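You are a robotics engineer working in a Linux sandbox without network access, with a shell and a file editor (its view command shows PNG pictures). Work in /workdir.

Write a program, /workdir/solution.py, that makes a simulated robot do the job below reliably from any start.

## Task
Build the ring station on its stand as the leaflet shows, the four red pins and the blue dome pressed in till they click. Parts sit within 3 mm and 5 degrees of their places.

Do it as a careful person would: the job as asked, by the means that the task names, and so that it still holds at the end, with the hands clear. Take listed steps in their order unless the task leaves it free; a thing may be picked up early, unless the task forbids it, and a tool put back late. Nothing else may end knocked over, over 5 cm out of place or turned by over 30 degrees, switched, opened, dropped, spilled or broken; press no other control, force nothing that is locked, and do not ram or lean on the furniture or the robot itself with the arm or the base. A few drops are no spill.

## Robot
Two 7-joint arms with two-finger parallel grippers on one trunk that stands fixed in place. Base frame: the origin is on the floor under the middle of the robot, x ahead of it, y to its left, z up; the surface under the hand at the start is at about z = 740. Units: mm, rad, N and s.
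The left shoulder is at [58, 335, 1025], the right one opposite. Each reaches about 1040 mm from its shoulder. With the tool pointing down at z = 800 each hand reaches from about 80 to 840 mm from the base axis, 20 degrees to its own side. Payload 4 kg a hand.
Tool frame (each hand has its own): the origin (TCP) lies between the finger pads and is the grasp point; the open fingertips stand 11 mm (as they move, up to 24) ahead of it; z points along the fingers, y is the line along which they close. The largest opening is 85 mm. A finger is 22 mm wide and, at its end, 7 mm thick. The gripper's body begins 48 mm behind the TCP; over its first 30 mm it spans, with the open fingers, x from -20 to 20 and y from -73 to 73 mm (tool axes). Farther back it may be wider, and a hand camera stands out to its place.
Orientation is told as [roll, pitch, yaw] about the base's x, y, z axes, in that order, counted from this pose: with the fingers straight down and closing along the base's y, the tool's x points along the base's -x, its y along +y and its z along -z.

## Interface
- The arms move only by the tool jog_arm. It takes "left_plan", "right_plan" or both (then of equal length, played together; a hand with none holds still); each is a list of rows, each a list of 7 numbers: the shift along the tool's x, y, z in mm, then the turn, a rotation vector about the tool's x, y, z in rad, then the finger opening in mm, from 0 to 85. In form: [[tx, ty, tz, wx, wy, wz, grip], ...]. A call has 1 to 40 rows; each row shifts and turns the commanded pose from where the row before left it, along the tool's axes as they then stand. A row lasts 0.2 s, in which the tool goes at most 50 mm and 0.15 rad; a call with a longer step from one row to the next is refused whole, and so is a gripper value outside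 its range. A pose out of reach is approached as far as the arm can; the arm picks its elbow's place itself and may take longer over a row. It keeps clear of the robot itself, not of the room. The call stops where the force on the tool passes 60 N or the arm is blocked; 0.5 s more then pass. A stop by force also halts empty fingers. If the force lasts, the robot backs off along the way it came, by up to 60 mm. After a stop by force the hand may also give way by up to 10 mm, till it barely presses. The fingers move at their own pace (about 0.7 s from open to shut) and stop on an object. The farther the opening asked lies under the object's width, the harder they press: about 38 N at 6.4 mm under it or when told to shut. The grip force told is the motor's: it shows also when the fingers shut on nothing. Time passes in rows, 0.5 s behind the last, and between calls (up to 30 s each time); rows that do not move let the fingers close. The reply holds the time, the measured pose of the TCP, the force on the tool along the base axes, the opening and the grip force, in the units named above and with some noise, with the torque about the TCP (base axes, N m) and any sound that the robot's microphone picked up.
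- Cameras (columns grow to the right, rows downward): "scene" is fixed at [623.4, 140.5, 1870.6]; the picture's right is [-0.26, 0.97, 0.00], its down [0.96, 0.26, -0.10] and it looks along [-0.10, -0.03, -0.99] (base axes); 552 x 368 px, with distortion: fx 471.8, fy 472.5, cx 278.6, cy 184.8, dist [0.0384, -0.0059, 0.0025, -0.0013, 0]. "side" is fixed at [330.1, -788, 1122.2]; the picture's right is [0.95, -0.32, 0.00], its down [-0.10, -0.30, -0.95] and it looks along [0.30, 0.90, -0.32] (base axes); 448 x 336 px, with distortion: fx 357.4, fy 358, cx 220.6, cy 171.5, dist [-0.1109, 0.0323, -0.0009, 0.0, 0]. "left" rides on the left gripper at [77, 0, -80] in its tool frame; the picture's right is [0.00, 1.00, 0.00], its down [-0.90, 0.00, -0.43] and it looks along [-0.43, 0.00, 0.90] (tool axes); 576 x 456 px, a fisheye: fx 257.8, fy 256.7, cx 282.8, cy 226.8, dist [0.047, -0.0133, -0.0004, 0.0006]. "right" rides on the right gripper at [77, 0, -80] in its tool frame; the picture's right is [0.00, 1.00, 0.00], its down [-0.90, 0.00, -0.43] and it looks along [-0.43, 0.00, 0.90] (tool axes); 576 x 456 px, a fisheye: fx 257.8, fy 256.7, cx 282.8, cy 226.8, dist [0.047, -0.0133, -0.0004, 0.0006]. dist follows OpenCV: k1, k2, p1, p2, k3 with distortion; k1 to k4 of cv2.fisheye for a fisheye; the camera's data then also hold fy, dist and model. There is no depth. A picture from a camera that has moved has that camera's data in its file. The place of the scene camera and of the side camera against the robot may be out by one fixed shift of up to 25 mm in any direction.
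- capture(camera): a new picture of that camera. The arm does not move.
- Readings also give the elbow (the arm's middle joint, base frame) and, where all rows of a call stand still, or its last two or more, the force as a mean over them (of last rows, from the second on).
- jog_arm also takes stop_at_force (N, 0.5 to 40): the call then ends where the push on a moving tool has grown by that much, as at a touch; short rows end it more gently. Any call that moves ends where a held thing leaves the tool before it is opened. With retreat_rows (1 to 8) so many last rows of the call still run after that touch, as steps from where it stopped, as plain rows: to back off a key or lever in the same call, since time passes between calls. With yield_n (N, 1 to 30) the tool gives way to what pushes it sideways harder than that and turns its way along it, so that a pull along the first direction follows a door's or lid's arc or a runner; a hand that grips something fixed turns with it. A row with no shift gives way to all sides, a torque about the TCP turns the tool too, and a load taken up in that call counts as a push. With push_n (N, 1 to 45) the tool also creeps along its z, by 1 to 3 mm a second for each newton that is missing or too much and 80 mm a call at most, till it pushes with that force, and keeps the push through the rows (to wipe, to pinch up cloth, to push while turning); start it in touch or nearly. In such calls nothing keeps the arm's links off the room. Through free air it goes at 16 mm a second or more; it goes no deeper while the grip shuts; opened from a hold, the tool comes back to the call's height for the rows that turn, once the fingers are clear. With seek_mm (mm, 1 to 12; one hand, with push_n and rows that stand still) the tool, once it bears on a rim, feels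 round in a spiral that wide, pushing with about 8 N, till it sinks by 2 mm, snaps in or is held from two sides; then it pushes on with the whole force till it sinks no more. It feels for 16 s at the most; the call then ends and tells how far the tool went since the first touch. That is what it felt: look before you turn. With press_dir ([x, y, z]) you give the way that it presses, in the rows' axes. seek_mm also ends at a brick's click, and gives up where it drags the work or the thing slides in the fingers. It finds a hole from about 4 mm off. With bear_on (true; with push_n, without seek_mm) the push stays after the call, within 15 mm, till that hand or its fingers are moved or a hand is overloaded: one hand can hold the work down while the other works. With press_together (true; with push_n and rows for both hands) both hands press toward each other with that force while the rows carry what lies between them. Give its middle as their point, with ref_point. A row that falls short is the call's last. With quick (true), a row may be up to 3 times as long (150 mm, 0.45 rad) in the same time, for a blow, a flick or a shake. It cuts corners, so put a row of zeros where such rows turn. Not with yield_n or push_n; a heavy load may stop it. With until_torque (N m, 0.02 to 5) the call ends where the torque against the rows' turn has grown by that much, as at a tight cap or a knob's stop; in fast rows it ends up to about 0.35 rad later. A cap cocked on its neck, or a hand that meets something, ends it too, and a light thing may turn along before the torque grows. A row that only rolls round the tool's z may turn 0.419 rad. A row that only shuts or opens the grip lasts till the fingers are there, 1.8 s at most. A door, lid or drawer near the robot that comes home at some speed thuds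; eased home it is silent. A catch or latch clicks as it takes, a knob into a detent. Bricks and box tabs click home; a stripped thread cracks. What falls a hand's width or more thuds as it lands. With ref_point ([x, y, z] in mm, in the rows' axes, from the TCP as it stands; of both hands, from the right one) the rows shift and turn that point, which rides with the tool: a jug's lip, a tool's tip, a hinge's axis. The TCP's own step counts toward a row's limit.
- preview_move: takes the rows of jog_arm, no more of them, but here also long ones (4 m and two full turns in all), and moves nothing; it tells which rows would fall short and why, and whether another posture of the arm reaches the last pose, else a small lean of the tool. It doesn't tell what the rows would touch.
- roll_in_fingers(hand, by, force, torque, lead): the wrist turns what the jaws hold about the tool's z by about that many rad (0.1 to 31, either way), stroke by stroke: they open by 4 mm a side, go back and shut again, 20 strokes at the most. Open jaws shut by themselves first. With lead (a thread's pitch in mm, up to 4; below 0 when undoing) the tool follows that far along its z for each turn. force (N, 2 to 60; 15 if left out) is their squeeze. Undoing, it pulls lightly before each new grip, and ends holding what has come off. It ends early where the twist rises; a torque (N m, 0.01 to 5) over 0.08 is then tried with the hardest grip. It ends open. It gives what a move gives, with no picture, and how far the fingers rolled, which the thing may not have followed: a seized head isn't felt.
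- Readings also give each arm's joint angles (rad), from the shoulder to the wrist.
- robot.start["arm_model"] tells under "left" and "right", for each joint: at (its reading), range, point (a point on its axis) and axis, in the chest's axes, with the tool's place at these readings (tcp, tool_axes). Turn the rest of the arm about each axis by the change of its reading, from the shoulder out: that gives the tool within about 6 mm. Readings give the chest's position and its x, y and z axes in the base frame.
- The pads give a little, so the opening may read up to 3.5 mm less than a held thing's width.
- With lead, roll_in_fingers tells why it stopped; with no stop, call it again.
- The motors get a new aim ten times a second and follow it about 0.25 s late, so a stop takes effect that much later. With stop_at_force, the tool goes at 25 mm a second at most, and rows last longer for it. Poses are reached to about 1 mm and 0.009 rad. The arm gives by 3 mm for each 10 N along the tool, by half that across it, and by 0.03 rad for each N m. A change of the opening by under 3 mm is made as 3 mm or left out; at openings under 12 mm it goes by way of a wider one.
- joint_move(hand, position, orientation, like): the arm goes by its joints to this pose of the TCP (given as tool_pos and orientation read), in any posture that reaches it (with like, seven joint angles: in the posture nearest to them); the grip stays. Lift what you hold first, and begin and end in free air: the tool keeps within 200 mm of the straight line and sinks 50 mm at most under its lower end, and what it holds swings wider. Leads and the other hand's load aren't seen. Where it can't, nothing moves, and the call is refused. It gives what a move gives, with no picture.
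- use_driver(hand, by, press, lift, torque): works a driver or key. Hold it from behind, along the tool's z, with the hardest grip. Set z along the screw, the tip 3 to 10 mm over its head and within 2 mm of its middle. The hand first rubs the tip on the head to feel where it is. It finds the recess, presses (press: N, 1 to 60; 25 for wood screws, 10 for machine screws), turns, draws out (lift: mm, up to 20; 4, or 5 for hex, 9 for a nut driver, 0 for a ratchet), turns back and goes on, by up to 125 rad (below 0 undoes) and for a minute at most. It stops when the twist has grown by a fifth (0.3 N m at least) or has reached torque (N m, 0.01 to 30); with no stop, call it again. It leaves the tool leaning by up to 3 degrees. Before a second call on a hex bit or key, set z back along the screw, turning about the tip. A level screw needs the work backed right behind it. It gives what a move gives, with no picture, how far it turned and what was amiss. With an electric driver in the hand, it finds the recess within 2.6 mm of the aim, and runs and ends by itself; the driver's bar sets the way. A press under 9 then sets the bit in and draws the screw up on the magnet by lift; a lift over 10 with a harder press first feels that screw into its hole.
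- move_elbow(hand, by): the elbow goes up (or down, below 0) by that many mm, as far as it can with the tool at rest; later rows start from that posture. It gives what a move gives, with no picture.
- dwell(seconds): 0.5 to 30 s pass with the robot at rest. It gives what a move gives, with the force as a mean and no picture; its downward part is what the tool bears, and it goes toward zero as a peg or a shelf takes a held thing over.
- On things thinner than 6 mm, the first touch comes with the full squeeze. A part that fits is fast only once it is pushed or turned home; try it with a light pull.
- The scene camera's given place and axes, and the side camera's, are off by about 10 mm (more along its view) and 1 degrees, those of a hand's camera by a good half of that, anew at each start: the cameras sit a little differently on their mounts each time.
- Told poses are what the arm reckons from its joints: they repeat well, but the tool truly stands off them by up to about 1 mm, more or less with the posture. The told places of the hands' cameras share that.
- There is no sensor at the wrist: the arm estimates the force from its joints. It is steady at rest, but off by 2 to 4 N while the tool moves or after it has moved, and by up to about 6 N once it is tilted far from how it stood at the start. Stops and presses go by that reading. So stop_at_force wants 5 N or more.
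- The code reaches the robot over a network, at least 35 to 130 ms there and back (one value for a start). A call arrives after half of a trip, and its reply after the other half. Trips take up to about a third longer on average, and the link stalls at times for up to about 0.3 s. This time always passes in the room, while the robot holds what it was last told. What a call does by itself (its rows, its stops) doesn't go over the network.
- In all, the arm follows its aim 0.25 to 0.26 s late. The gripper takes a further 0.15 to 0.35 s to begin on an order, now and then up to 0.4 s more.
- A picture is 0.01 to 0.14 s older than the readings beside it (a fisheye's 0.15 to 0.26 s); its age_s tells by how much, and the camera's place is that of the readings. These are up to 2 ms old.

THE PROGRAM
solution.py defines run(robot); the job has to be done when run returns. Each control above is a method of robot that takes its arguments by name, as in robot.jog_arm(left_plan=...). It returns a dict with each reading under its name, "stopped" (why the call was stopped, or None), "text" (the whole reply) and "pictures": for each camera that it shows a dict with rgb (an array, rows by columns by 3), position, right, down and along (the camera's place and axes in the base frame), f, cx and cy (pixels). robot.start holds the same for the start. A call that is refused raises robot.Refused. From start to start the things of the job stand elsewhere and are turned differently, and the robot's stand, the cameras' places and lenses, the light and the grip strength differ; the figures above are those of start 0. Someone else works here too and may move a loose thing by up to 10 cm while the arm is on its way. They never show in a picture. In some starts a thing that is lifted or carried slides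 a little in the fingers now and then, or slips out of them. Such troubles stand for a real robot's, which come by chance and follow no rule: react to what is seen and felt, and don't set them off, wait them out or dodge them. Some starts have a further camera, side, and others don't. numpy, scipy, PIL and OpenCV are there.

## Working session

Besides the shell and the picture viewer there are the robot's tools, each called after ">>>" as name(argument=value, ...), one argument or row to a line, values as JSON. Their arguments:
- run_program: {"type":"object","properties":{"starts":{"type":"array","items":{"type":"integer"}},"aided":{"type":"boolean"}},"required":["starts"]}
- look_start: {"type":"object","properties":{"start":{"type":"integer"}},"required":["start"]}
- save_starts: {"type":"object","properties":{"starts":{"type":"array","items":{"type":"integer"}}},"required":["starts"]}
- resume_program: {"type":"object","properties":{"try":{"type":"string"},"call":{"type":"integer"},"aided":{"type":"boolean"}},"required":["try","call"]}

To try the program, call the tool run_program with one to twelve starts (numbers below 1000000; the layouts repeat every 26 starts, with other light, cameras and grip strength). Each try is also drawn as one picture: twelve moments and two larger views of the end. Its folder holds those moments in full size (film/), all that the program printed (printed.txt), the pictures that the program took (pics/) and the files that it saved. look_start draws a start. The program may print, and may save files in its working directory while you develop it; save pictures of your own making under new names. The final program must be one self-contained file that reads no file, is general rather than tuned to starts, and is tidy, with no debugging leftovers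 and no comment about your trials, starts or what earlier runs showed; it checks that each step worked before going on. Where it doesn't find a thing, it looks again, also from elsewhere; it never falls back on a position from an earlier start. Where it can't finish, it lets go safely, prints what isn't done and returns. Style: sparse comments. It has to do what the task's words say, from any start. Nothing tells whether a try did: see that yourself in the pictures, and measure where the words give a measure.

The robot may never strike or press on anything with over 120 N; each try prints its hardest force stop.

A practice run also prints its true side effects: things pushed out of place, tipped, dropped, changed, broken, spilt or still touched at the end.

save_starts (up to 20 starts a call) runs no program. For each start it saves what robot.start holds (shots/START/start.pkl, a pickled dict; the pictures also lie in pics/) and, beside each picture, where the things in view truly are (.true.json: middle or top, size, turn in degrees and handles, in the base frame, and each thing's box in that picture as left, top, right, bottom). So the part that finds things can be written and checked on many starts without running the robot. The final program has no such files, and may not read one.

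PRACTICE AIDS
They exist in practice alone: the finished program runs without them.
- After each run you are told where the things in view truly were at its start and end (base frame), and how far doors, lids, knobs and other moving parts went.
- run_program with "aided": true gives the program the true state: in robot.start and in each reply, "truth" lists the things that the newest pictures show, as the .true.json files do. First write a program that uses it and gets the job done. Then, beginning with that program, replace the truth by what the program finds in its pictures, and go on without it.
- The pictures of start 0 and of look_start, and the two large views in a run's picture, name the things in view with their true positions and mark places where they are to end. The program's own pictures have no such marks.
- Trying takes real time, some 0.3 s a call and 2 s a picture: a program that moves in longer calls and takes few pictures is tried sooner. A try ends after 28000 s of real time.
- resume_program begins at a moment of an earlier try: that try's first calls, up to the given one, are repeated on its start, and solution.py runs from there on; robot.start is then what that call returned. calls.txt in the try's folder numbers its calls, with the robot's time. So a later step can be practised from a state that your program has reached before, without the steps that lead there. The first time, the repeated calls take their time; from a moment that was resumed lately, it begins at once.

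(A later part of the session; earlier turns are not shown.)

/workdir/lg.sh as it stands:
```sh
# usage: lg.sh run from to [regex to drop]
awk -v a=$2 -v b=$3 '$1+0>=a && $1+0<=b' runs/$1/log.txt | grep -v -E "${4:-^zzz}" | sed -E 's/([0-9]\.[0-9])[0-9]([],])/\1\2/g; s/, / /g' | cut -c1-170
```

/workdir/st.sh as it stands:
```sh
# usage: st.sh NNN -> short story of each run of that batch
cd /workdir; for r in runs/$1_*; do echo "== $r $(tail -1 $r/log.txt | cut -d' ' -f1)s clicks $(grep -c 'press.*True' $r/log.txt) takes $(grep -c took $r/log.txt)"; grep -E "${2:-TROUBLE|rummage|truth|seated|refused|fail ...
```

>>> run_program(
  starts=[144,156,157,158,159,160,161,162,163,164,165,166],
)

```text
start 144: the program ran to its end; ended at 1232 s after 700 calls; force stops 0; side effects: none; picture: runs/030_start144/film.png
truly, at the start (base frame, mm): grey curved beam middle [527.0, 327.0, 755.0], turned 176.0 degrees; white curved beam middle [557.0, -160.0, 756.0], turned 87.0 degrees; grey curved beam middle [632.0, 338.0, 755.0], turned 82.0 degrees; white curved beam middle [532.0, 165.0, 756.0], turned 102.0 degrees; grey curved beam middle [548.0, 501.0, 755.0], turned 79.0 degrees; white curved beam middle [708.0, -78.0, 756.0], turned 165.0 degrees; grey curved beam middle [781.0, 293.0, 755.0], turned -93.0 degrees; white curved beam middle [854.0, -217.0, 753.0], turned -36.0 degrees; spoke cross middle [782.0, 497.0, 756.0], turned -50.0 degrees; striped drum middle [710.0, 360.0, 762.0], turned -99.0 degrees; red pin middle [492.0, -218.0, 747.0], turned 151.0 degrees; red pin middle [662.0, -231.0, 756.0], turned 108.0 degrees; red pin middle [505.0, -168.0, 747.0], turned -112.0 degrees; red pin middle [635.0, -365.0, 747.0], turned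 84.0 degrees; blue dome middle [605.0, -315.0, 760.0], turned 93.0 degrees; project board middle [678.0, 100.0, 762.0], turned -90.0 degrees
truly, at the end (base frame, mm): grey curved beam middle [624.0, 148.0, 787.0], turned 44.0 degrees; white curved beam middle [673.0, 29.0, 801.0], turned 180.0 degrees; grey curved beam middle [624.0, 49.0, 787.0], turned 135.0 degrees; white curved beam middle [604.0, 98.0, 801.0], turned 90.0 degrees; grey curved beam middle [723.0, 147.0, 787.0], turned -45.0 degrees; white curved beam middle [743.0, 98.0, 801.0], turned -90.0 degrees; grey curved beam middle [722.0, 49.0, 787.0], turned -135.0 degrees; white curved beam middle [674.0, 168.0, 801.0], turned 0.0 degrees; spoke cross middle [674.0, 98.0, 788.0], turned -90.0 degrees; striped drum middle [673.0, 98.0, 807.0], turned 17.0 degrees; red pin middle [629.0, 165.0, 796.0], turned -29.0 degrees; red pin middle [740.0, 143.0, 796.0], turned 79.0 degrees; red pin middle [718.0, 32.0, 796.0], turned -149.0 degrees; red pin middle [607.0, 54.0, 796.0], turned -154.0 degrees; blue dome middle [673.0, 99.0, 831.0], turned 169.0 degrees

start 156: the program ran to its end; ended at 1049 s after 617 calls; force stops 0; side effects: none; picture: runs/030_start156/film.png
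truly, at the start (base frame, mm): grey curved beam middle [550.0, 299.0, 755.0], turned 80.0 degrees; white curved beam middle [848.0, -182.0, 747.0], turned 146.0 degrees; grey curved beam middle [454.0, 189.0, 746.0], turned -99.0 degrees; white curved beam middle [631.0, -47.0, 756.0], turned -6.0 degrees; grey curved beam middle [527.0, 518.0, 755.0], turned 128.0 degrees; white curved beam middle [493.0, -139.0, 756.0], turned -43.0 degrees; grey curved beam middle [669.0, 324.0, 755.0], turned 149.0 degrees; white curved beam middle [731.0, -91.0, 756.0], turned -93.0 degrees; spoke cross middle [688.0, 490.0, 756.0], turned 118.0 degrees; striped drum middle [461.0, 302.0, 758.0], turned 73.0 degrees; red pin middle [668.0, -351.0, 747.0], turned -74.0 degrees; red pin middle [760.0, -328.0, 750.0], turned -59.0 degrees; red pin middle [714.0, -330.0, 747.0], turned -73.0 degrees; red pin middle [818.0, -274.0, 747.0], turned -102.0 degrees; blue dome middle [614.0, -304.0, 760.0], turned 47.0 degrees; project board middle [628.0, 100.0, 762.0], turned -90.0 degrees
truly, at the end (base frame, mm): grey curved beam middle [673.0, 51.0, 787.0], turned -135.0 degrees; white curved beam middle [693.0, 100.0, 801.0], turned -90.0 degrees; grey curved beam middle [574.0, 149.0, 787.0], turned 45.0 degrees; white curved beam middle [623.0, 169.0, 801.0], turned 1.0 degrees; grey curved beam middle [673.0, 149.0, 787.0], turned -45.0 degrees; white curved beam middle [624.0, 30.0, 801.0], turned -180.0 degrees; grey curved beam middle [575.0, 50.0, 787.0], turned 135.0 degrees; white curved beam middle [554.0, 99.0, 801.0], turned 90.0 degrees; spoke cross middle [624.0, 100.0, 788.0], turned 91.0 degrees; striped drum middle [624.0, 100.0, 807.0], turned 53.0 degrees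; red pin middle [669.0, 34.0, 796.0], turned -130.0 degrees; red pin middle [578.0, 166.0, 796.0], turned -162.0 degrees; red pin middle [558.0, 55.0, 796.0], turned 159.0 degrees; red pin middle [690.0, 145.0, 796.0], turned 126.0 degrees; blue dome middle [624.0, 100.0, 831.0], turned -19.0 degrees

start 157: the program ran to its end; ended at 1040 s after 619 calls; force stops 0; side effects: none; picture: runs/030_start157/film.png
truly, at the start (base frame, mm): grey curved beam middle [499.0, 20.0, 753.0], turned 179.0 degrees; white curved beam middle [508.0, -260.0, 754.0], turned 164.0 degrees; grey curved beam middle [508.0, 124.0, 751.0], turned 73.0 degrees; white curved beam middle [485.0, -120.0, 747.0], turned -110.0 degrees; grey curved beam middle [682.0, 348.0, 755.0], turned 87.0 degrees; white curved beam middle [763.0, -521.0, 747.0], turned -176.0 degrees; grey curved beam middle [756.0, 185.0, 755.0], turned -179.0 degrees; white curved beam middle [889.0, -345.0, 747.0], turned 88.0 degrees; spoke cross middle [805.0, 337.0, 756.0], turned -111.0 degrees; striped drum middle [630.0, 158.0, 762.0], turned -120.0 degrees; red pin middle [640.0, -366.0, 756.0], turned -53.0 degrees; red pin middle [536.0, -354.0, 756.0], turned -17.0 degrees; red pin middle [578.0, -386.0, 756.0], turned -17.0 degrees; red pin middle [586.0, -464.0, 753.0], turned -57.0 degrees; blue dome middle [645.0, -320.0, 760.0], turned -76.0 degrees; project board middle [678.0, -50.0, 762.0], turned -90.0 degrees
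truly, at the end (base frame, mm): grey curved beam middle [624.0, -1.0, 787.0], turned 45.0 degrees; white curved beam middle [673.0, 19.0, 801.0], turned 0.0 degrees; grey curved beam middle [722.0, -100.0, 787.0], turned -135.0 degrees; white curved beam middle [604.0, -50.0, 801.0], turned 90.0 degrees; grey curved beam middle [624.0, -99.0, 787.0], turned 135.0 degrees; white curved beam middle [673.0, -119.0, 801.0], turned 180.0 degrees; grey curved beam middle [723.0, -1.0, 787.0], turned -45.0 degrees; white curved beam middle [743.0, -50.0, 801.0], turned -90.0 degrees; spoke cross middle [674.0, -50.0, 788.0], turned -90.0 degrees; striped drum middle [673.0, -50.0, 807.0], turned -9.0 degrees; red pin middle [718.0, -116.0, 796.0], turned -78.0 degrees; red pin middle [740.0, -5.0, 796.0], turned -141.0 degrees; red pin middle [607.0, -95.0, 796.0], turned 116.0 degrees; red pin middle [629.0, 16.0, 796.0], turned 129.0 degrees; blue dome middle [673.0, -50.0, 831.0], turned -56.0 degrees

start 158: the program ran to its end; ended at 1036 s after 635 calls; force stops 0; side effects: none; picture: runs/030_start158/film.png
truly, at the start (base frame, mm): grey curved beam middle [468.0, 25.0, 753.0], turned -101.0 degrees; white curved beam middle [516.0, -166.0, 756.0], turned 118.0 degrees; grey curved beam middle [489.0, 432.0, 755.0], turned -72.0 degrees; white curved beam middle [604.0, -214.0, 756.0], turned -78.0 degrees; grey curved beam middle [667.0, 241.0, 755.0], turned -89.0 degrees; white curved beam middle [667.0, -143.0, 756.0], turned -89.0 degrees; grey curved beam middle [592.0, 394.0, 755.0], turned 61.0 degrees; white curved beam middle [834.0, -341.0, 747.0], turned 80.0 degrees; spoke cross middle [745.0, 393.0, 756.0], turned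 -176.0 degrees; striped drum middle [467.0, 293.0, 759.0], turned -114.0 degrees; red pin middle [497.0, -78.0, 756.0], turned 18.0 degrees; red pin middle [495.0, -274.0, 756.0], turned 71.0 degrees; red pin middle [627.0, -358.0, 756.0], turned 63.0 degrees; red pin middle [677.0, -352.0, 756.0], turned 114.0 degrees; blue dome middle [494.0, -328.0, 760.0], turned -147.0 degrees; project board middle [628.0, 50.0, 762.0], turned -90.0 degrees
truly, at the end (base frame, mm): grey curved beam middle [575.0, 99.0, 787.0], turned 45.0 degrees; white curved beam middle [623.0, -19.0, 801.0], turned -180.0 degrees; grey curved beam middle [673.0, 1.0, 787.0], turned -135.0 degrees; white curved beam middle [554.0, 50.0, 801.0], turned 90.0 degrees; grey curved beam middle [575.0, 1.0, 787.0], turned 135.0 degrees; white curved beam middle [624.0, 119.0, 801.0], turned 0.0 degrees; grey curved beam middle [673.0, 99.0, 787.0], turned -45.0 degrees; white curved beam middle [693.0, 50.0, 801.0], turned -90.0 degrees; spoke cross middle [624.0, 50.0, 788.0], turned 90.0 degrees; striped drum middle [624.0, 51.0, 807.0], turned -67.0 degrees; red pin middle [579.0, 116.0, 796.0], turned 26.0 degrees; red pin middle [557.0, 5.0, 796.0], turned -74.0 degrees; red pin middle [668.0, -16.0, 796.0], turned -166.0 degrees; red pin middle [690.0, 95.0, 796.0], turned -178.0 degrees; blue dome middle [624.0, 50.0, 831.0], turned -101.0 degrees

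start 159: the program ran to its end; ended at 955 s after 590 calls; force stops 0; side effects: none; picture: runs/030_start159/film.png
truly, at the start (base frame, mm): grey curved beam middle [631.0, 358.0, 755.0], turned -49.0 degrees; white curved beam middle [480.0, -429.0, 756.0], turned -53.0 degrees; grey curved beam middle [488.0, -23.0, 755.0], turned 82.0 degrees; white curved beam middle [603.0, -240.0, 756.0], turned -92.0 degrees; grey curved beam middle [702.0, 109.0, 755.0], turned 30.0 degrees; white curved beam middle [398.0, -278.0, 747.0], turned -112.0 degrees; grey curved beam middle [461.0, 178.0, 752.0], turned 69.0 degrees; white curved beam middle [652.0, -489.0, 752.0], turned 161.0 degrees; spoke cross middle [798.0, 285.0, 754.0], turned 35.0 degrees; striped drum middle [469.0, 308.0, 759.0], turned 162.0 degrees; red pin middle [744.0, -201.0, 756.0], turned -171.0 degrees; red pin middle [702.0, -320.0, 756.0], turned 78.0 degrees; red pin middle [764.0, -422.0, 756.0], turned 140.0 degrees; red pin middle [562.0, -219.0, 756.0], turned -169.0 degrees; blue dome middle [678.0, -199.0, 760.0], turned -137.0 degrees; project board middle [628.0, -50.0, 762.0], turned -90.0 degrees
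truly, at the end (base frame, mm): grey curved beam middle [672.0, -1.0, 787.0], turned -45.0 degrees; white curved beam middle [623.0, 19.0, 801.0], turned 0.0 degrees; grey curved beam middle [574.0, -99.0, 787.0], turned 135.0 degrees; white curved beam middle [623.0, -120.0, 801.0], turned 180.0 degrees; grey curved beam middle [574.0, -1.0, 787.0], turned 45.0 degrees; white curved beam middle [692.0, -50.0, 801.0], turned -90.0 degrees; grey curved beam middle [672.0, -99.0, 787.0], turned -135.0 degrees; white curved beam middle [554.0, -50.0, 801.0], turned 90.0 degrees; spoke cross middle [623.0, -50.0, 788.0], turned 0.0 degrees; striped drum middle [623.0, -51.0, 807.0], turned 24.0 degrees; red pin middle [689.0, -6.0, 796.0], turned 168.0 degrees; red pin middle [578.0, 16.0, 796.0], turned 92.0 degrees; red pin middle [668.0, -117.0, 796.0], turned 177.0 degrees; red pin middle [557.0, -95.0, 796.0], turned 93.0 degrees; blue dome middle [623.0, -50.0, 831.0], turned -116.0 degrees

start 160: the program ran to its end; ended at 888 s after 566 calls; force stops 0; side effects: none; picture: runs/030_start160/film.png
truly, at the start (base frame, mm): grey curved beam middle [537.0, 298.0, 755.0], turned 40.0 degrees; white curved beam middle [430.0, 121.0, 747.0], turned 85.0 degrees; grey curved beam middle [518.0, 166.0, 752.0], turned 89.0 degrees; white curved beam middle [628.0, -334.0, 754.0], turned 21.0 degrees; grey curved beam middle [717.0, 291.0, 755.0], turned -89.0 degrees; white curved beam middle [793.0, -125.0, 756.0], turned -101.0 degrees; grey curved beam middle [781.0, 294.0, 755.0], turned -93.0 degrees; white curved beam middle [868.0, -248.0, 753.0], turned -3.0 degrees; spoke cross middle [776.0, 485.0, 756.0], turned 63.0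 degrees; striped drum middle [519.0, 394.0, 759.0], turned -84.0 degrees; red pin middle [674.0, -130.0, 756.0], turned 92.0 degrees; red pin middle [746.0, -355.0, 747.0], turned -176.0 degrees; red pin middle [628.0, -142.0, 756.0], turned 49.0 degrees; red pin middle [504.0, -122.0, 747.0], turned -177.0 degrees; blue dome middle [570.0, -167.0, 760.0], turned 44.0 degrees; project board middle [678.0, 100.0, 762.0], turned -90.0 degrees
truly, at the end (base frame, mm): grey curved beam middle [721.0, 149.0, 787.0], turned -45.0 degrees; white curved beam middle [672.0, 31.0, 801.0], turned -180.0 degrees; grey curved beam middle [623.0, 149.0, 787.0], turned 45.0 degrees; white curved beam middle [603.0, 100.0, 801.0], turned 90.0 degrees; grey curved beam middle [623.0, 51.0, 787.0], turned 135.0 degrees; white curved beam middle [741.0, 100.0, 801.0], turned -90.0 degrees; grey curved beam middle [721.0, 51.0, 787.0], turned -135.0 degrees; white curved beam middle [672.0, 170.0, 801.0], turned 0.0 degrees; spoke cross middle [672.0, 100.0, 788.0], turned 90.0 degrees; striped drum middle [672.0, 101.0, 807.0], turned -65.0 degrees; red pin middle [606.0, 55.0, 796.0], turned -109.0 degrees; red pin middle [738.0, 145.0, 796.0], turned 98.0 degrees; red pin middle [717.0, 34.0, 796.0], turned -118.0 degrees; red pin middle [627.0, 167.0, 796.0], turned 64.0 degrees; blue dome middle [672.0, 100.0, 831.0], turned 68.0 degrees

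start 161: the program ran to its end; ended at 1078 s after 653 calls; force stops 0; side effects: none; picture: runs/030_start161/film.png
truly, at the start (base frame, mm): grey curved beam middle [499.0, 257.0, 752.0], turned -34.0 degrees; white curved beam middle [657.0, -273.0, 756.0], turned -87.0 degrees; grey curved beam middle [515.0, -78.0, 751.0], turned 83.0 degrees; white curved beam middle [634.0, -432.0, 753.0], turned -7.0 degrees; grey curved beam middle [497.0, 98.0, 752.0], turned -39.0 degrees; white curved beam middle [541.0, -261.0, 756.0], turned 116.0 degrees; grey curved beam middle [724.0, 137.0, 755.0], turned -179.0 degrees; white curved beam middle [782.0, -228.0, 756.0], turned 93.0 degrees; spoke cross middle [730.0, 372.0, 756.0], turned -99.0 degrees; striped drum middle [645.0, 227.0, 762.0], turned 60.0 degrees; red pin middle [738.0, -423.0, 751.0], turned -148.0 degrees; red pin middle [877.0, -262.0, 747.0], turned -21.0 degrees; red pin middle [810.0, -410.0, 756.0], turned -126.0 degrees; red pin middle [839.0, -355.0, 747.0], turned 4.0 degrees; blue dome middle [651.0, -160.0, 760.0], turned 46.0 degrees; ring stand middle [673.0, 0.0, 788.0], turned -90.0 degrees
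truly, at the end (base frame, mm): grey curved beam middle [722.0, 49.0, 787.0], turned -45.0 degrees; white curved beam middle [604.0, 0.0, 801.0], turned 90.0 degrees; grey curved beam middle [722.0, -49.0, 787.0], turned -135.0 degrees; white curved beam middle [673.0, 69.0, 801.0], turned 0.0 degrees; grey curved beam middle [624.0, 49.0, 787.0], turned 45.0 degrees; white curved beam middle [673.0, -69.0, 801.0], turned 180.0 degrees; grey curved beam middle [624.0, -49.0, 787.0], turned 135.0 degrees; white curved beam middle [743.0, 0.0, 801.0], turned -90.0 degrees; spoke cross middle [673.0, 0.0, 788.0], turned 178.0 degrees; striped drum middle [673.0, 0.0, 807.0], turned 39.0 degrees; red pin middle [628.0, 66.0, 796.0], turned 96.0 degrees; red pin middle [718.0, -66.0, 796.0], turned -98.0 degrees; red pin middle [607.0, -45.0, 796.0], turned -49.0 degrees; red pin middle [740.0, 45.0, 796.0], turned -177.0 degrees; blue dome middle [673.0, 0.0, 831.0], turned 46.0 degrees

start 162: the program ran to its end; ended at 1031 s after 601 calls; force stops 0; side effects: none; picture: runs/030_start162/film.png
truly, at the start (base frame, mm): grey curved beam middle [486.0, 311.0, 755.0], turned -2.0 degrees; white curved beam middle [608.0, -365.0, 756.0], turned 85.0 degrees; grey curved beam middle [456.0, 113.0, 751.0], turned 64.0 degrees; white curved beam middle [414.0, -116.0, 747.0], turned -111.0 degrees; grey curved beam middle [635.0, 225.0, 755.0], turned -103.0 degrees; white curved beam middle [667.0, -143.0, 756.0], turned -89.0 degrees; grey curved beam middle [731.0, 243.0, 755.0], turned -93.0 degrees; white curved beam middle [851.0, -241.0, 747.0], turned -178.0 degrees; spoke cross middle [699.0, 505.0, 753.0], turned -149.0 degrees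; striped drum middle [543.0, 464.0, 762.0], turned 93.0 degrees; red pin middle [670.0, -361.0, 756.0], turned 41.0 degrees; red pin middle [825.0, -411.0, 747.0], turned -35.0 degrees; red pin middle [530.0, -187.0, 756.0], turned -156.0 degrees; red pin middle [744.0, -376.0, 756.0], turned -104.0 degrees; blue dome middle [540.0, -279.0, 760.0], turned -110.0 degrees; project board middle [628.0, 50.0, 762.0], turned -90.0 degrees
truly, at the end (base frame, mm): grey curved beam middle [672.0, 98.0, 787.0], turned -45.0 degrees; white curved beam middle [554.0, 49.0, 801.0], turned 90.0 degrees; grey curved beam middle [672.0, 0.0, 787.0], turned -135.0 degrees; white curved beam middle [622.0, -20.0, 801.0], turned 180.0 degrees; grey curved beam middle [574.0, 0.0, 787.0], turned 135.0 degrees; white curved beam middle [623.0, 119.0, 801.0], turned 0.0 degrees; grey curved beam middle [574.0, 99.0, 787.0], turned 45.0 degrees; white curved beam middle [692.0, 50.0, 801.0], turned -90.0 degrees; spoke cross middle [623.0, 49.0, 788.0], turned 180.0 degrees; striped drum middle [623.0, 49.0, 807.0], turned 48.0 degrees; red pin middle [556.0, 5.0, 796.0], turned -115.0 degrees; red pin middle [689.0, 94.0, 796.0], turned -86.0 degrees; red pin middle [578.0, 116.0, 796.0], turned 46.0 degrees; red pin middle [668.0, -17.0, 796.0], turned 108.0 degrees; blue dome middle [623.0, 49.0, 831.0], turned -48.0 degrees

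start 163: the program ran to its end; ended at 907 s after 545 calls; force stops 0; side effects: none; picture: runs/030_start163/film.png
truly, at the start (base frame, mm): grey curved beam middle [493.0, 241.0, 755.0], turned 9.0 degrees; white curved beam middle [539.0, -95.0, 756.0], turned -87.0 degrees; grey curved beam middle [704.0, 305.0, 755.0], turned -149.0 degrees; white curved beam middle [603.0, -90.0, 756.0], turned -92.0 degrees; grey curved beam middle [607.0, 468.0, 755.0], turned 102.0 degrees; white curved beam middle [711.0, -91.0, 756.0], turned -63.0 degrees; grey curved beam middle [429.0, 142.0, 751.0], turned 152.0 degrees; white curved beam middle [628.0, -337.0, 754.0], turned 42.0 degrees; spoke cross middle [730.0, 465.0, 756.0], turned 5.0 degrees; striped drum middle [469.0, 438.0, 759.0], turned -179.0 degrees; red pin middle [496.0, -164.0, 756.0], turned 114.0 degrees; red pin middle [624.0, -197.0, 756.0], turned -155.0 degrees; red pin middle [757.0, -333.0, 747.0], turned -65.0 degrees; red pin middle [757.0, -230.0, 756.0], turned -170.0 degrees; blue dome middle [434.0, 23.0, 751.0], turned 67.0 degrees; ring stand middle [623.0, 100.0, 788.0], turned -90.0 degrees
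truly, at the end (base frame, mm): grey curved beam middle [672.0, 148.0, 787.0], turned -45.0 degrees; white curved beam middle [692.0, 99.0, 801.0], turned -90.0 degrees; grey curved beam middle [574.0, 50.0, 787.0], turned 134.0 degrees; white curved beam middle [623.0, 169.0, 801.0], turned 0.0 degrees; grey curved beam middle [672.0, 50.0, 787.0], turned -135.0 degrees; white curved beam middle [623.0, 30.0, 801.0], turned 180.0 degrees; grey curved beam middle [574.0, 149.0, 787.0], turned 45.0 degrees; white curved beam middle [554.0, 99.0, 801.0], turned 90.0 degrees; spoke cross middle [623.0, 99.0, 788.0], turned -90.0 degrees; striped drum middle [623.0, 99.0, 807.0], turned 89.0 degrees; red pin middle [578.0, 166.0, 796.0], turned 54.0 degrees; red pin middle [557.0, 55.0, 796.0], turned -71.0 degrees; red pin middle [668.0, 33.0, 796.0], turned -131.0 degrees; red pin middle [689.0, 144.0, 796.0], turned 146.0 degrees; blue dome middle [623.0, 99.0, 831.0], turned 91.0 degrees

start 164: the program ran to its end; ended at 1026 s after 605 calls; force stops 0; side effects: none; picture: runs/030_start164/film.png
truly, at the start (base frame, mm): grey curved beam middle [464.0, 198.0, 746.0], turned -37.0 degrees; white curved beam middle [570.0, -270.0, 756.0], turned -136.0 degrees; grey curved beam middle [653.0, 294.0, 755.0], turned -92.0 degrees; white curved beam middle [653.0, -90.0, 756.0], turned -92.0 degrees; grey curved beam middle [520.0, 450.0, 754.0], turned -114.0 degrees; white curved beam middle [717.0, -93.0, 756.0], turned -89.0 degrees; grey curved beam middle [781.0, 294.0, 755.0], turned -93.0 degrees; white curved beam middle [852.0, -253.0, 753.0], turned -135.0 degrees; spoke cross middle [655.0, 495.0, 756.0], turned -180.0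 degrees; striped drum middle [514.0, 348.0, 758.0], turned -163.0 degrees; red pin middle [768.0, -75.0, 756.0], turned 141.0 degrees; red pin middle [504.0, -78.0, 747.0], turned -154.0 degrees; red pin middle [671.0, -340.0, 747.0], turned -36.0 degrees; red pin middle [837.0, -163.0, 747.0], turned -3.0 degrees; blue dome middle [751.0, -348.0, 751.0], turned -154.0 degrees; ring stand middle [673.0, 100.0, 788.0], turned -90.0 degrees
truly, at the end (base frame, mm): grey curved beam middle [722.0, 151.0, 787.0], turned -44.0 degrees; white curved beam middle [672.0, 170.0, 801.0], turned 1.0 degrees; grey curved beam middle [625.0, 51.0, 787.0], turned 136.0 degrees; white curved beam middle [604.0, 100.0, 801.0], turned 91.0 degrees; grey curved beam middle [623.0, 149.0, 787.0], turned 46.0 degrees; white curved beam middle [674.0, 31.0, 801.0], turned -179.0 degrees; grey curved beam middle [723.0, 52.0, 787.0], turned -135.0 degrees; white curved beam middle [742.0, 102.0, 801.0], turned -89.0 degrees; spoke cross middle [673.0, 101.0, 788.0], turned 91.0 degrees; striped drum middle [674.0, 101.0, 807.0], turned -118.0 degrees; red pin middle [719.0, 35.0, 796.0], turned 127.0 degrees; red pin middle [739.0, 146.0, 796.0], turned 135.0 degrees; red pin middle [607.0, 55.0, 796.0], turned -70.0 degrees; red pin middle [627.0, 166.0, 796.0], turned -79.0 degrees; blue dome middle [673.0, 101.0, 831.0], turned -36.0 degrees

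start 165: the program ran to its end; ended at 958 s after 592 calls; force stops 0; side effects: none; picture: runs/030_start165/film.png
truly, at the start (base frame, mm): grey curved beam middle [315.0, 44.0, 746.0], turned -120.0 degrees; white curved beam middle [444.0, -253.0, 753.0], turned -5.0 degrees; grey curved beam middle [603.0, 144.0, 755.0], turned -92.0 degrees; white curved beam middle [517.0, -376.0, 756.0], turned -98.0 degrees; grey curved beam middle [516.0, 137.0, 755.0], turned -89.0 degrees; white curved beam middle [586.0, -232.0, 756.0], turned 126.0 degrees; grey curved beam middle [731.0, 143.0, 755.0], turned -93.0 degrees; white curved beam middle [731.0, -241.0, 756.0], turned -93.0 degrees; spoke cross middle [727.0, 332.0, 756.0], turned -47.0 degrees; striped drum middle [534.0, 362.0, 762.0], turned -56.0 degrees; red pin middle [645.0, -413.0, 756.0], turned -120.0 degrees; red pin middle [801.0, -442.0, 747.0], turned 159.0 degrees; red pin middle [660.0, -191.0, 756.0], turned -30.0 degrees; red pin middle [658.0, -500.0, 747.0], turned -111.0 degrees; blue dome middle [595.0, -435.0, 760.0], turned -1.0 degrees; ring stand middle [623.0, -50.0, 788.0], turned -90.0 degrees
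truly, at the end (base frame, mm): grey curved beam middle [673.0, -98.0, 787.0], turned -135.0 degrees; white curved beam middle [693.0, -49.0, 801.0], turned -90.0 degrees; grey curved beam middle [574.0, -1.0, 787.0], turned 46.0 degrees; white curved beam middle [623.0, 20.0, 801.0], turned 0.0 degrees; grey curved beam middle [575.0, -99.0, 787.0], turned 135.0 degrees; white curved beam middle [625.0, -119.0, 801.0], turned -179.0 degrees; grey curved beam middle [673.0, 0.0, 787.0], turned -44.0 degrees; white curved beam middle [554.0, -50.0, 801.0], turned 91.0 degrees; spoke cross middle [624.0, -50.0, 788.0], turned -89.0 degrees; striped drum middle [624.0, -49.0, 807.0], turned -100.0 degrees; red pin middle [669.0, -115.0, 796.0], turned 131.0 degrees; red pin middle [558.0, -95.0, 796.0], turned -14.0 degrees; red pin middle [579.0, 17.0, 796.0], turned -98.0 degrees; red pin middle [690.0, -4.0, 796.0], turned 167.0 degrees; blue dome middle [624.0, -49.0, 831.0], turned 45.0 degrees

start 166: the program ran to its end; ended at 890 s after 536 calls; force stops 0; side effects: none; picture: runs/030_start166/film.png
truly, at the start (base frame, mm): grey curved beam middle [583.0, 571.0, 746.0], turned -155.0 degrees; white curved beam middle [664.0, -99.0, 756.0], turned -85.0 degrees; grey curved beam middle [483.0, 83.0, 755.0], turned -99.0 degrees; white curved beam middle [604.0, -176.0, 756.0], turned 86.0 degrees; grey curved beam middle [667.0, 291.0, 755.0], turned -89.0 degrees; white curved beam middle [806.0, -280.0, 753.0], turned 28.0 degrees; grey curved beam middle [731.0, 293.0, 755.0], turned -93.0 degrees; white curved beam middle [731.0, -91.0, 756.0], turned -93.0 degrees; spoke cross middle [753.0, 511.0, 756.0], turned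 107.0 degrees; striped drum middle [538.0, 415.0, 762.0], turned 65.0 degrees; red pin middle [468.0, -225.0, 749.0], turned 31.0 degrees; red pin middle [529.0, -140.0, 756.0], turned -129.0 degrees; red pin middle [495.0, -129.0, 756.0], turned 50.0 degrees; red pin middle [743.0, -180.0, 756.0], turned 89.0 degrees; blue dome middle [541.0, -240.0, 760.0], turned 83.0 degrees; ring stand middle [623.0, 100.0, 788.0], turned -90.0 degrees
truly, at the end (base frame, mm): grey curved beam middle [575.0, 51.0, 787.0], turned 135.0 degrees; white curved beam middle [625.0, 31.0, 801.0], turned -180.0 degrees; grey curved beam middle [575.0, 150.0, 787.0], turned 45.0 degrees; white curved beam middle [555.0, 100.0, 801.0], turned 90.0 degrees; grey curved beam middle [673.0, 150.0, 787.0], turned -45.0 degrees; white curved beam middle [624.0, 170.0, 801.0], turned 0.0 degrees; grey curved beam middle [674.0, 52.0, 787.0], turned -135.0 degrees; white curved beam middle [694.0, 101.0, 801.0], turned -90.0 degrees; spoke cross middle [624.0, 100.0, 788.0], turned 90.0 degrees; striped drum middle [625.0, 101.0, 807.0], turned 44.0 degrees; red pin middle [691.0, 145.0, 796.0], turned -42.0 degrees; red pin middle [669.0, 34.0, 796.0], turned -86.0 degrees; red pin middle [558.0, 56.0, 796.0], turned -45.0 degrees; red pin middle [579.0, 167.0, 796.0], turned -170.0 degrees; blue dome middle [624.0, 101.0, 831.0], turned -119.0 degrees
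```

```bash
cd /workdir; W=150 sh st.sh 030 "TROUBLE|Traceback" | head -60; for d in runs/030_*; do echo $d: $(cat $d/printed.txt | head -5); done; dmesg 2>/dev/null | tail -3
```

```text
== runs/030_start144 1232s clicks 5 takes 21
838 TROUBLE the drum slipped out of the fingers
1030 TROUBLE the blue dome slipped out of the fingers
1177 TROUBLE the blue dome does not lie as expected
== runs/030_start156 1049s clicks 5 takes 19
== runs/030_start157 1040s clicks 5 takes 18
170 TROUBLE the grey beam does not lie as expected
== runs/030_start158 1036s clicks 5 takes 18
514 TROUBLE the red pin did not go onto its place
654 TROUBLE the red pin does not lie as expected
805 TROUBLE the red pin does not lie as expected
== runs/030_start159 955s clicks 5 takes 18
== runs/030_start160 888s clicks 5 takes 16
124 TROUBLE the fingers met something at the grey beam
== runs/030_start161 1078s clicks 5 takes 20
172 TROUBLE the grey beam does not lie as expected
958 TROUBLE the spoke cross slipped out of the fingers
== runs/030_start162 1031s clicks 5 takes 18
395 TROUBLE the white beam does not lie as expected
909 TROUBLE the blue dome slipped out of the fingers
== runs/030_start163 906s clicks 5 takes 16
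== runs/030_start164 1026s clicks 5 takes 18
== runs/030_start165 958s clicks 5 takes 18
== runs/030_start166 890s clicks 5 takes 16
runs/030_start144:
runs/030_start156:
runs/030_start157:
runs/030_start158:
runs/030_start159:
runs/030_start160:
runs/030_start161:
runs/030_start162:
runs/030_start163:
runs/030_start164:
runs/030_start165:
runs/030_start166:
```

View /workdir/runs/030_start144/film.png

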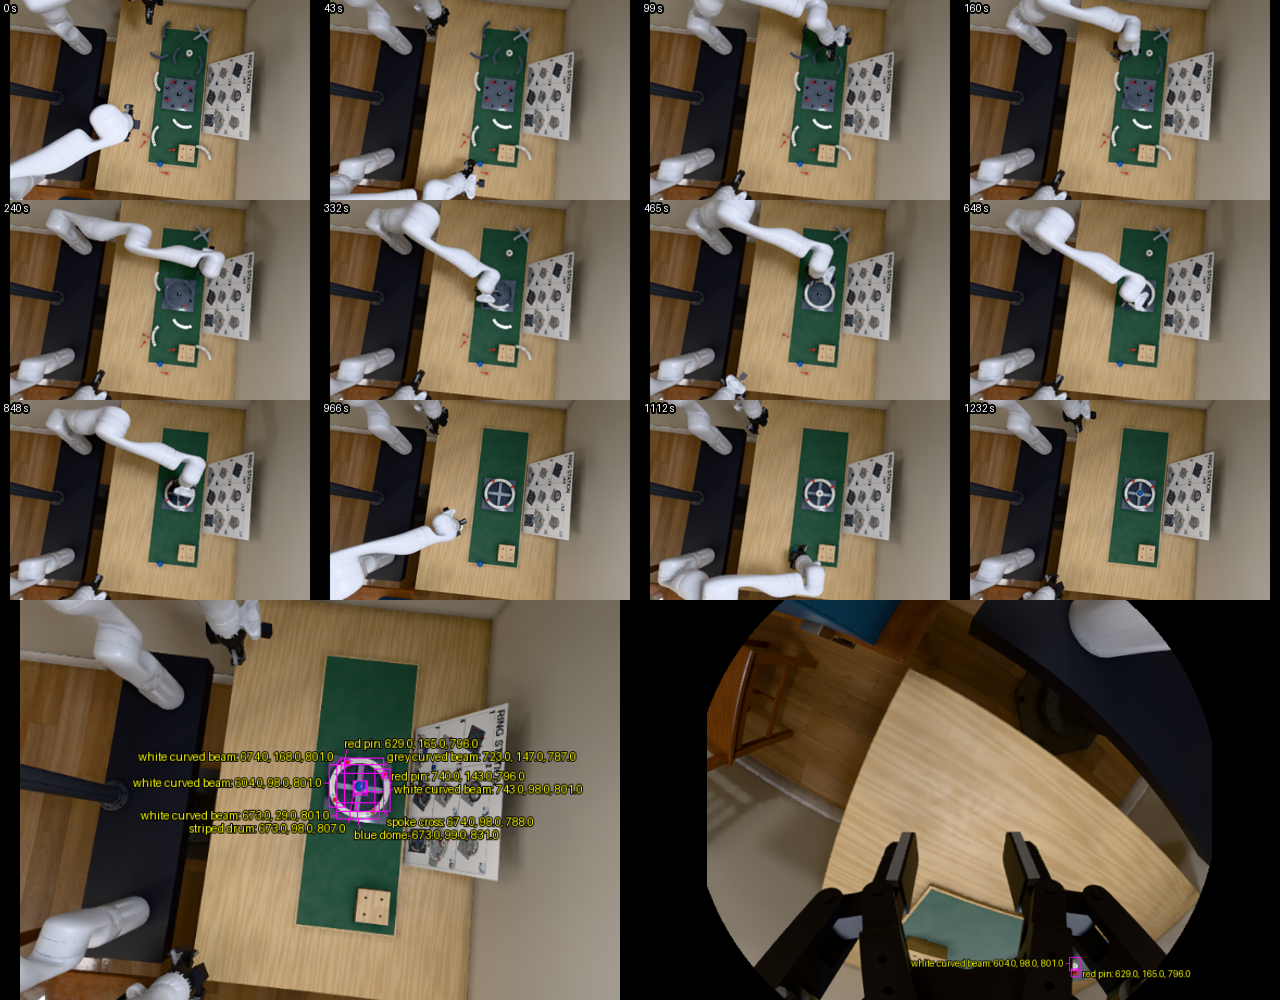

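```bash
cd /workdir; sh lg.sh 030_start158 470 600 | cut -c1-190 | head -70
```

```text
472  hand 0.57 108 [0.2 0.3 0.4 -0.1 -1.8 1.0]
472  stand 0.64 1861 [0.4 0.5 0.0 0.1 0.1 -0.1]
472  miss [0.2 1.8 -69.8 2.0 0.0 0.2]
475  hand 0.56 108 [0.2 0.2 0.2 -0.1 -1.6 0.6]
475  stand 0.63 1484 [-0.2 -0.5 -0.0 0.2 0.1 -0.0]
475  miss [-0.5 -0.6 -37.4 -0.1 0.4 0.1]
478  hand 0.56 108 [0.2 0.2 0.3 -0.1 -1.4 0.6]
478  stand 0.6 1543 [-0.0 0.3 -0.1 0.2 0.1 -0.1]
478  miss [0.4 0.3 -37.5 -0.2 -0.5 -0.0]
481  feel 8 [-1.1 -0.3 -24.7] [1.2 1.1 1.8] True
486  wiggle [0.8 0.0 -0.3] [1.8 0.2 10.1] None
489  hand 0.53 108 [-0.0 0.0 0.4 -0.0 -1.7 0.3]
489  stand 0.62 1496 [-0.0 -0.2 -0.1 0.3 -0.0 0.1]
489  miss [0.1 -0.3 -37.4 -0.1 -0.7 -0.6]
492  hand 0.53 108 [0.0 0.0 0.4 -0.0 -1.5 0.1]
492  stand 0.6 1550 [0.0 0.2 -0.1 0.3 0.0 -0.0]
492  miss [0.0 0.2 -38.0 0.1 -0.0 0.0]
495  feel 8 [-0.1 0.5 -25.1] [1.1 -0.1 1.7] True
500  wiggle [0.1 -0.7 -0.5] [1.1 0.4 10.1] None
502  hand 0.51 108 [0.1 0.0 0.2 -0.0 -1.4 0.1]
502  stand 0.6 1544 [-0.1 0.0 -0.0 0.3 -0.0 0.0]
502  miss [-0.1 -0.5 -38.1 -0.4 0.2 0.3]
505  hand 0.52 108 [0.0 0.0 0.3 -0.0 -1.7 0.0]
505  stand 0.61 1481 [0.0 -0.0 -0.5 0.3 -0.0 0.0]
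505  miss [0.1 -0.0 -37.4 0.5 -0.5 0.3]
508  feel 8 [-0.2 0.2 -25.5] [0.7 1.1 1.2] True
513  wiggle [1.0 -0.5 -0.7] [1.8 -0.6 10.0] None
514 TROUBLE the red pin did not go onto its place
532  feel 8 [-1.2 0.2 -1.1] [1.1 -0.5 0.2] False
574 truth []
574 rummage red pin [(np.float64(0.84) [552.0 -126.0 756.0]) (np.float64(0.84) [552.0 -126.0 756.0]) (np.float64(0.84) [552.0 -126.0 756.0])]
574 found red pin [552.0 -126.4 755.0] 0.0
574 plan red pin left cost 0.62 g 9 from [536.5 -126.1 775.7] [0.5 -0.0 -0.8] 25.75 to [588.5 134.9 832.5] [-0.4 -0.7 -0.5] tilt 1.57
593  feel 8 [-0.1 -0.2 0.1] [0.0 -0.1 -0.2] False
594  took [0.8 -0.5 1.0] opening 13.7 [0.0 0.0 0.0]
```

```bash
cd /workdir; sh lg.sh 030_start160 95 160 | cut -c1-190 | head -50
```

```text
104 found spoke cross [776.7 484.9 753.7] 0.01
104   mirrored white beam -1.09
104 found white beam [429.2 121.1 744.8] 0.01
104   mirrored white beam -0.91
104 found white beam [628.3 -333.1 752.5] 0.11
104   mirrored white beam -0.98
104 found white beam [795.4 -126.1 754.5] 0.02
104   mirrored white beam -1.29
104 found white beam [868.6 -246.7 751.6] 0.14
104   mirrored grey beam -1.49
104 found grey beam [536.5 299.4 752.8] 0.02
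104   mirrored grey beam -1.11
104 found grey beam [784.4 293.5 753.9] 0.02
104   mirrored grey beam -1.45
104 found grey beam [720.2 290.7 753.4] 0.01
104   mirrored grey beam -1.21
104 found grey beam [517.3 165.5 750.9] 0.35
104 found drum [520.5 394.0 757.9] 0.37
104 found blue dome [571.1 -167.4 756.5] 0.0
104 found red pin [666.3 -131.1 754.7] 0.01
104 found red pin [504.7 -114.3 746.1] 0.0
104 found red pin [634.5 -147.5 756.4] 0.01
104 found red pin [747.4 -364.5 746.5] 0.0
109 plan grey beam left cost 0.2 g 0 from [728.5 290.8 772.8] [-0.0 -0.0 -1.0] 28.9 to [617.7 43.8 805.3] [0.0 0.0 -1.0] tilt 0.0
121  feel 8 [-1.7 0.0 -10.5] [-1.1 -0.9 2.4] True
124 TROUBLE the fingers met something at the grey beam
156 truth []
156 rummage grey beam [(np.float64(0.77) [734.0 343.0 754.0]) (np.float64(0.77) [734.0 343.0 754.0]) (np.float64(0.77) [734.0 343.0 754.0])]
156   mirrored grey beam -1.78
156 found grey beam [733.9 342.8 753.8] 0.0
156 plan grey beam left cost 0.41 g 1 from [531.6 305.3 772.8] [-0.0 0.0 -1.0] 28.9 to [730.4 156.1 805.3] [0.0 0.0 -1.0] tilt 0.0
```

```bash
cd /workdir; sh lg.sh 030_start158 425 472 | cut -c1-190 | head -30; sh lg.sh 030_start158 594 640 | cut -c1-190 | head -30; ls runs/030_start158 | grep -E "_(47[0-9]|489|505|6[0-2][0-9])\.jpg"
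```

```text
426  feel 8 [-0.1 -0.7 0.2] [2.0 -0.4 1.4] False
427  took [-0.8 -0.4 0.6] opening 16.8 [2.0 -0.5 1.4]
434  hand 0.77 163 [-0.2 -0.1 -0.2 -0.2 -0.8 -1.6]
434  stand 0.7 1641 [0.8 -0.4 -0.2 -0.1 0.1 -0.2]
434  miss [0.9 0.2 -50.2 0.4 0.1 -1.9]
437  hand 0.8 164 [-0.2 -0.1 -0.1 -0.1 -0.7 -1.7]
437  stand 0.66 1441 [0.1 0.1 0.0 -0.1 0.0 0.0]
437  miss [-0.0 0.2 -18.1 -0.1 -0.7 -0.1]
442  feel 12 [-0.2 0.3 -0.5] [1.2 0.8 0.5] False
446  stand 0.7 1518 [-0.1 -0.0 -0.0 -0.1 0.0 0.0]
446  placed 0.82 [0.1 -0.0 0.0 0.2 0.8 -0.2]
447 plan red pin left cost 0.65 g 9 from [473.8 -81.2 777.2] [0.5 0.1 -0.8] 25.75 to [588.8 133.4 833.5] [-0.4 -0.7 -0.5] tilt 1.57
460  feel 8 [-0.6 0.4 0.6] [0.5 -0.5 -0.5] False
462  took [-0.5 -0.3 -0.2] opening 14.0 [0.7 -0.6 -0.2]
472  hand 0.57 108 [0.2 0.3 0.4 -0.1 -1.8 1.0]
472  stand 0.64 1861 [0.4 0.5 0.0 0.1 0.1 -0.1]
472  miss [0.2 1.8 -69.8 2.0 0.0 0.2]
594  took [0.8 -0.5 1.0] opening 13.7 [0.0 0.0 0.0]
604  hand 0.76 108 [-0.6 -0.1 0.4 -0.0 -2.1 0.2]
604  stand 0.64 1779 [0.2 -0.1 -0.1 0.2 -0.1 -0.0]
604  miss [0.4 1.6 -70.0 1.5 -1.1 -0.1]
607  hand 0.72 108 [-0.6 -0.0 0.4 -0.0 -1.9 0.3]
607  stand 0.61 1526 [-0.2 0.0 -0.2 0.3 -0.0 -0.0]
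607  miss [-0.2 -0.1 -37.7 0.1 0.2 -0.1]
613  feel 8 [0.2 0.8 -5.8] [2.2 -1.6 0.5] True
626    step [-0.0 0.0 20.6] [-0.5 0.1 20.9] -0.1 []
627    step [0.6 -0.0 18.1] [0.3 0.4 18.1] 0.1 []
628    step [0.2 -0.5 15.6] [-0.1 -0.5 16.2] 0.5 []
630    step [0.4 0.1 13.1] [0.3 0.2 13.8] 0.4 []
631    step [0.0 -0.0 10.6] [0.3 0.3 13.4] 3.7 []
632    step [-0.4 -0.4 8.1] [0.4 -0.2 13.3] 7.5 []
633    step [-0.9 -0.1 5.6] [0.2 0.2 12.8] 9.6 []
634    step [-1.2 -0.3 3.1] [0.0 0.0 8.3] 6.1 []
636    step [-1.2 -0.3 0.6] [-0.0 0.2 5.7] 6.1 []
637    step [-1.2 -0.6 -1.8] [0.1 -0.1 3.2] 6.1 []
638    step [-1.3 -0.3 -4.3] [-0.1 0.0 1.0] 5.8 ['heard: snap']
639    step [-1.1 -0.4 -6.8] [0.2 -0.1 -0.0] 8.5 []
k036_hand_472.jpg
k037_hand_475.jpg
k038_hand_478.jpg
k039_hand_489.jpg
k042_hand_505.jpg
k048_hand_604.jpg
k049_hand_607.jpg
```

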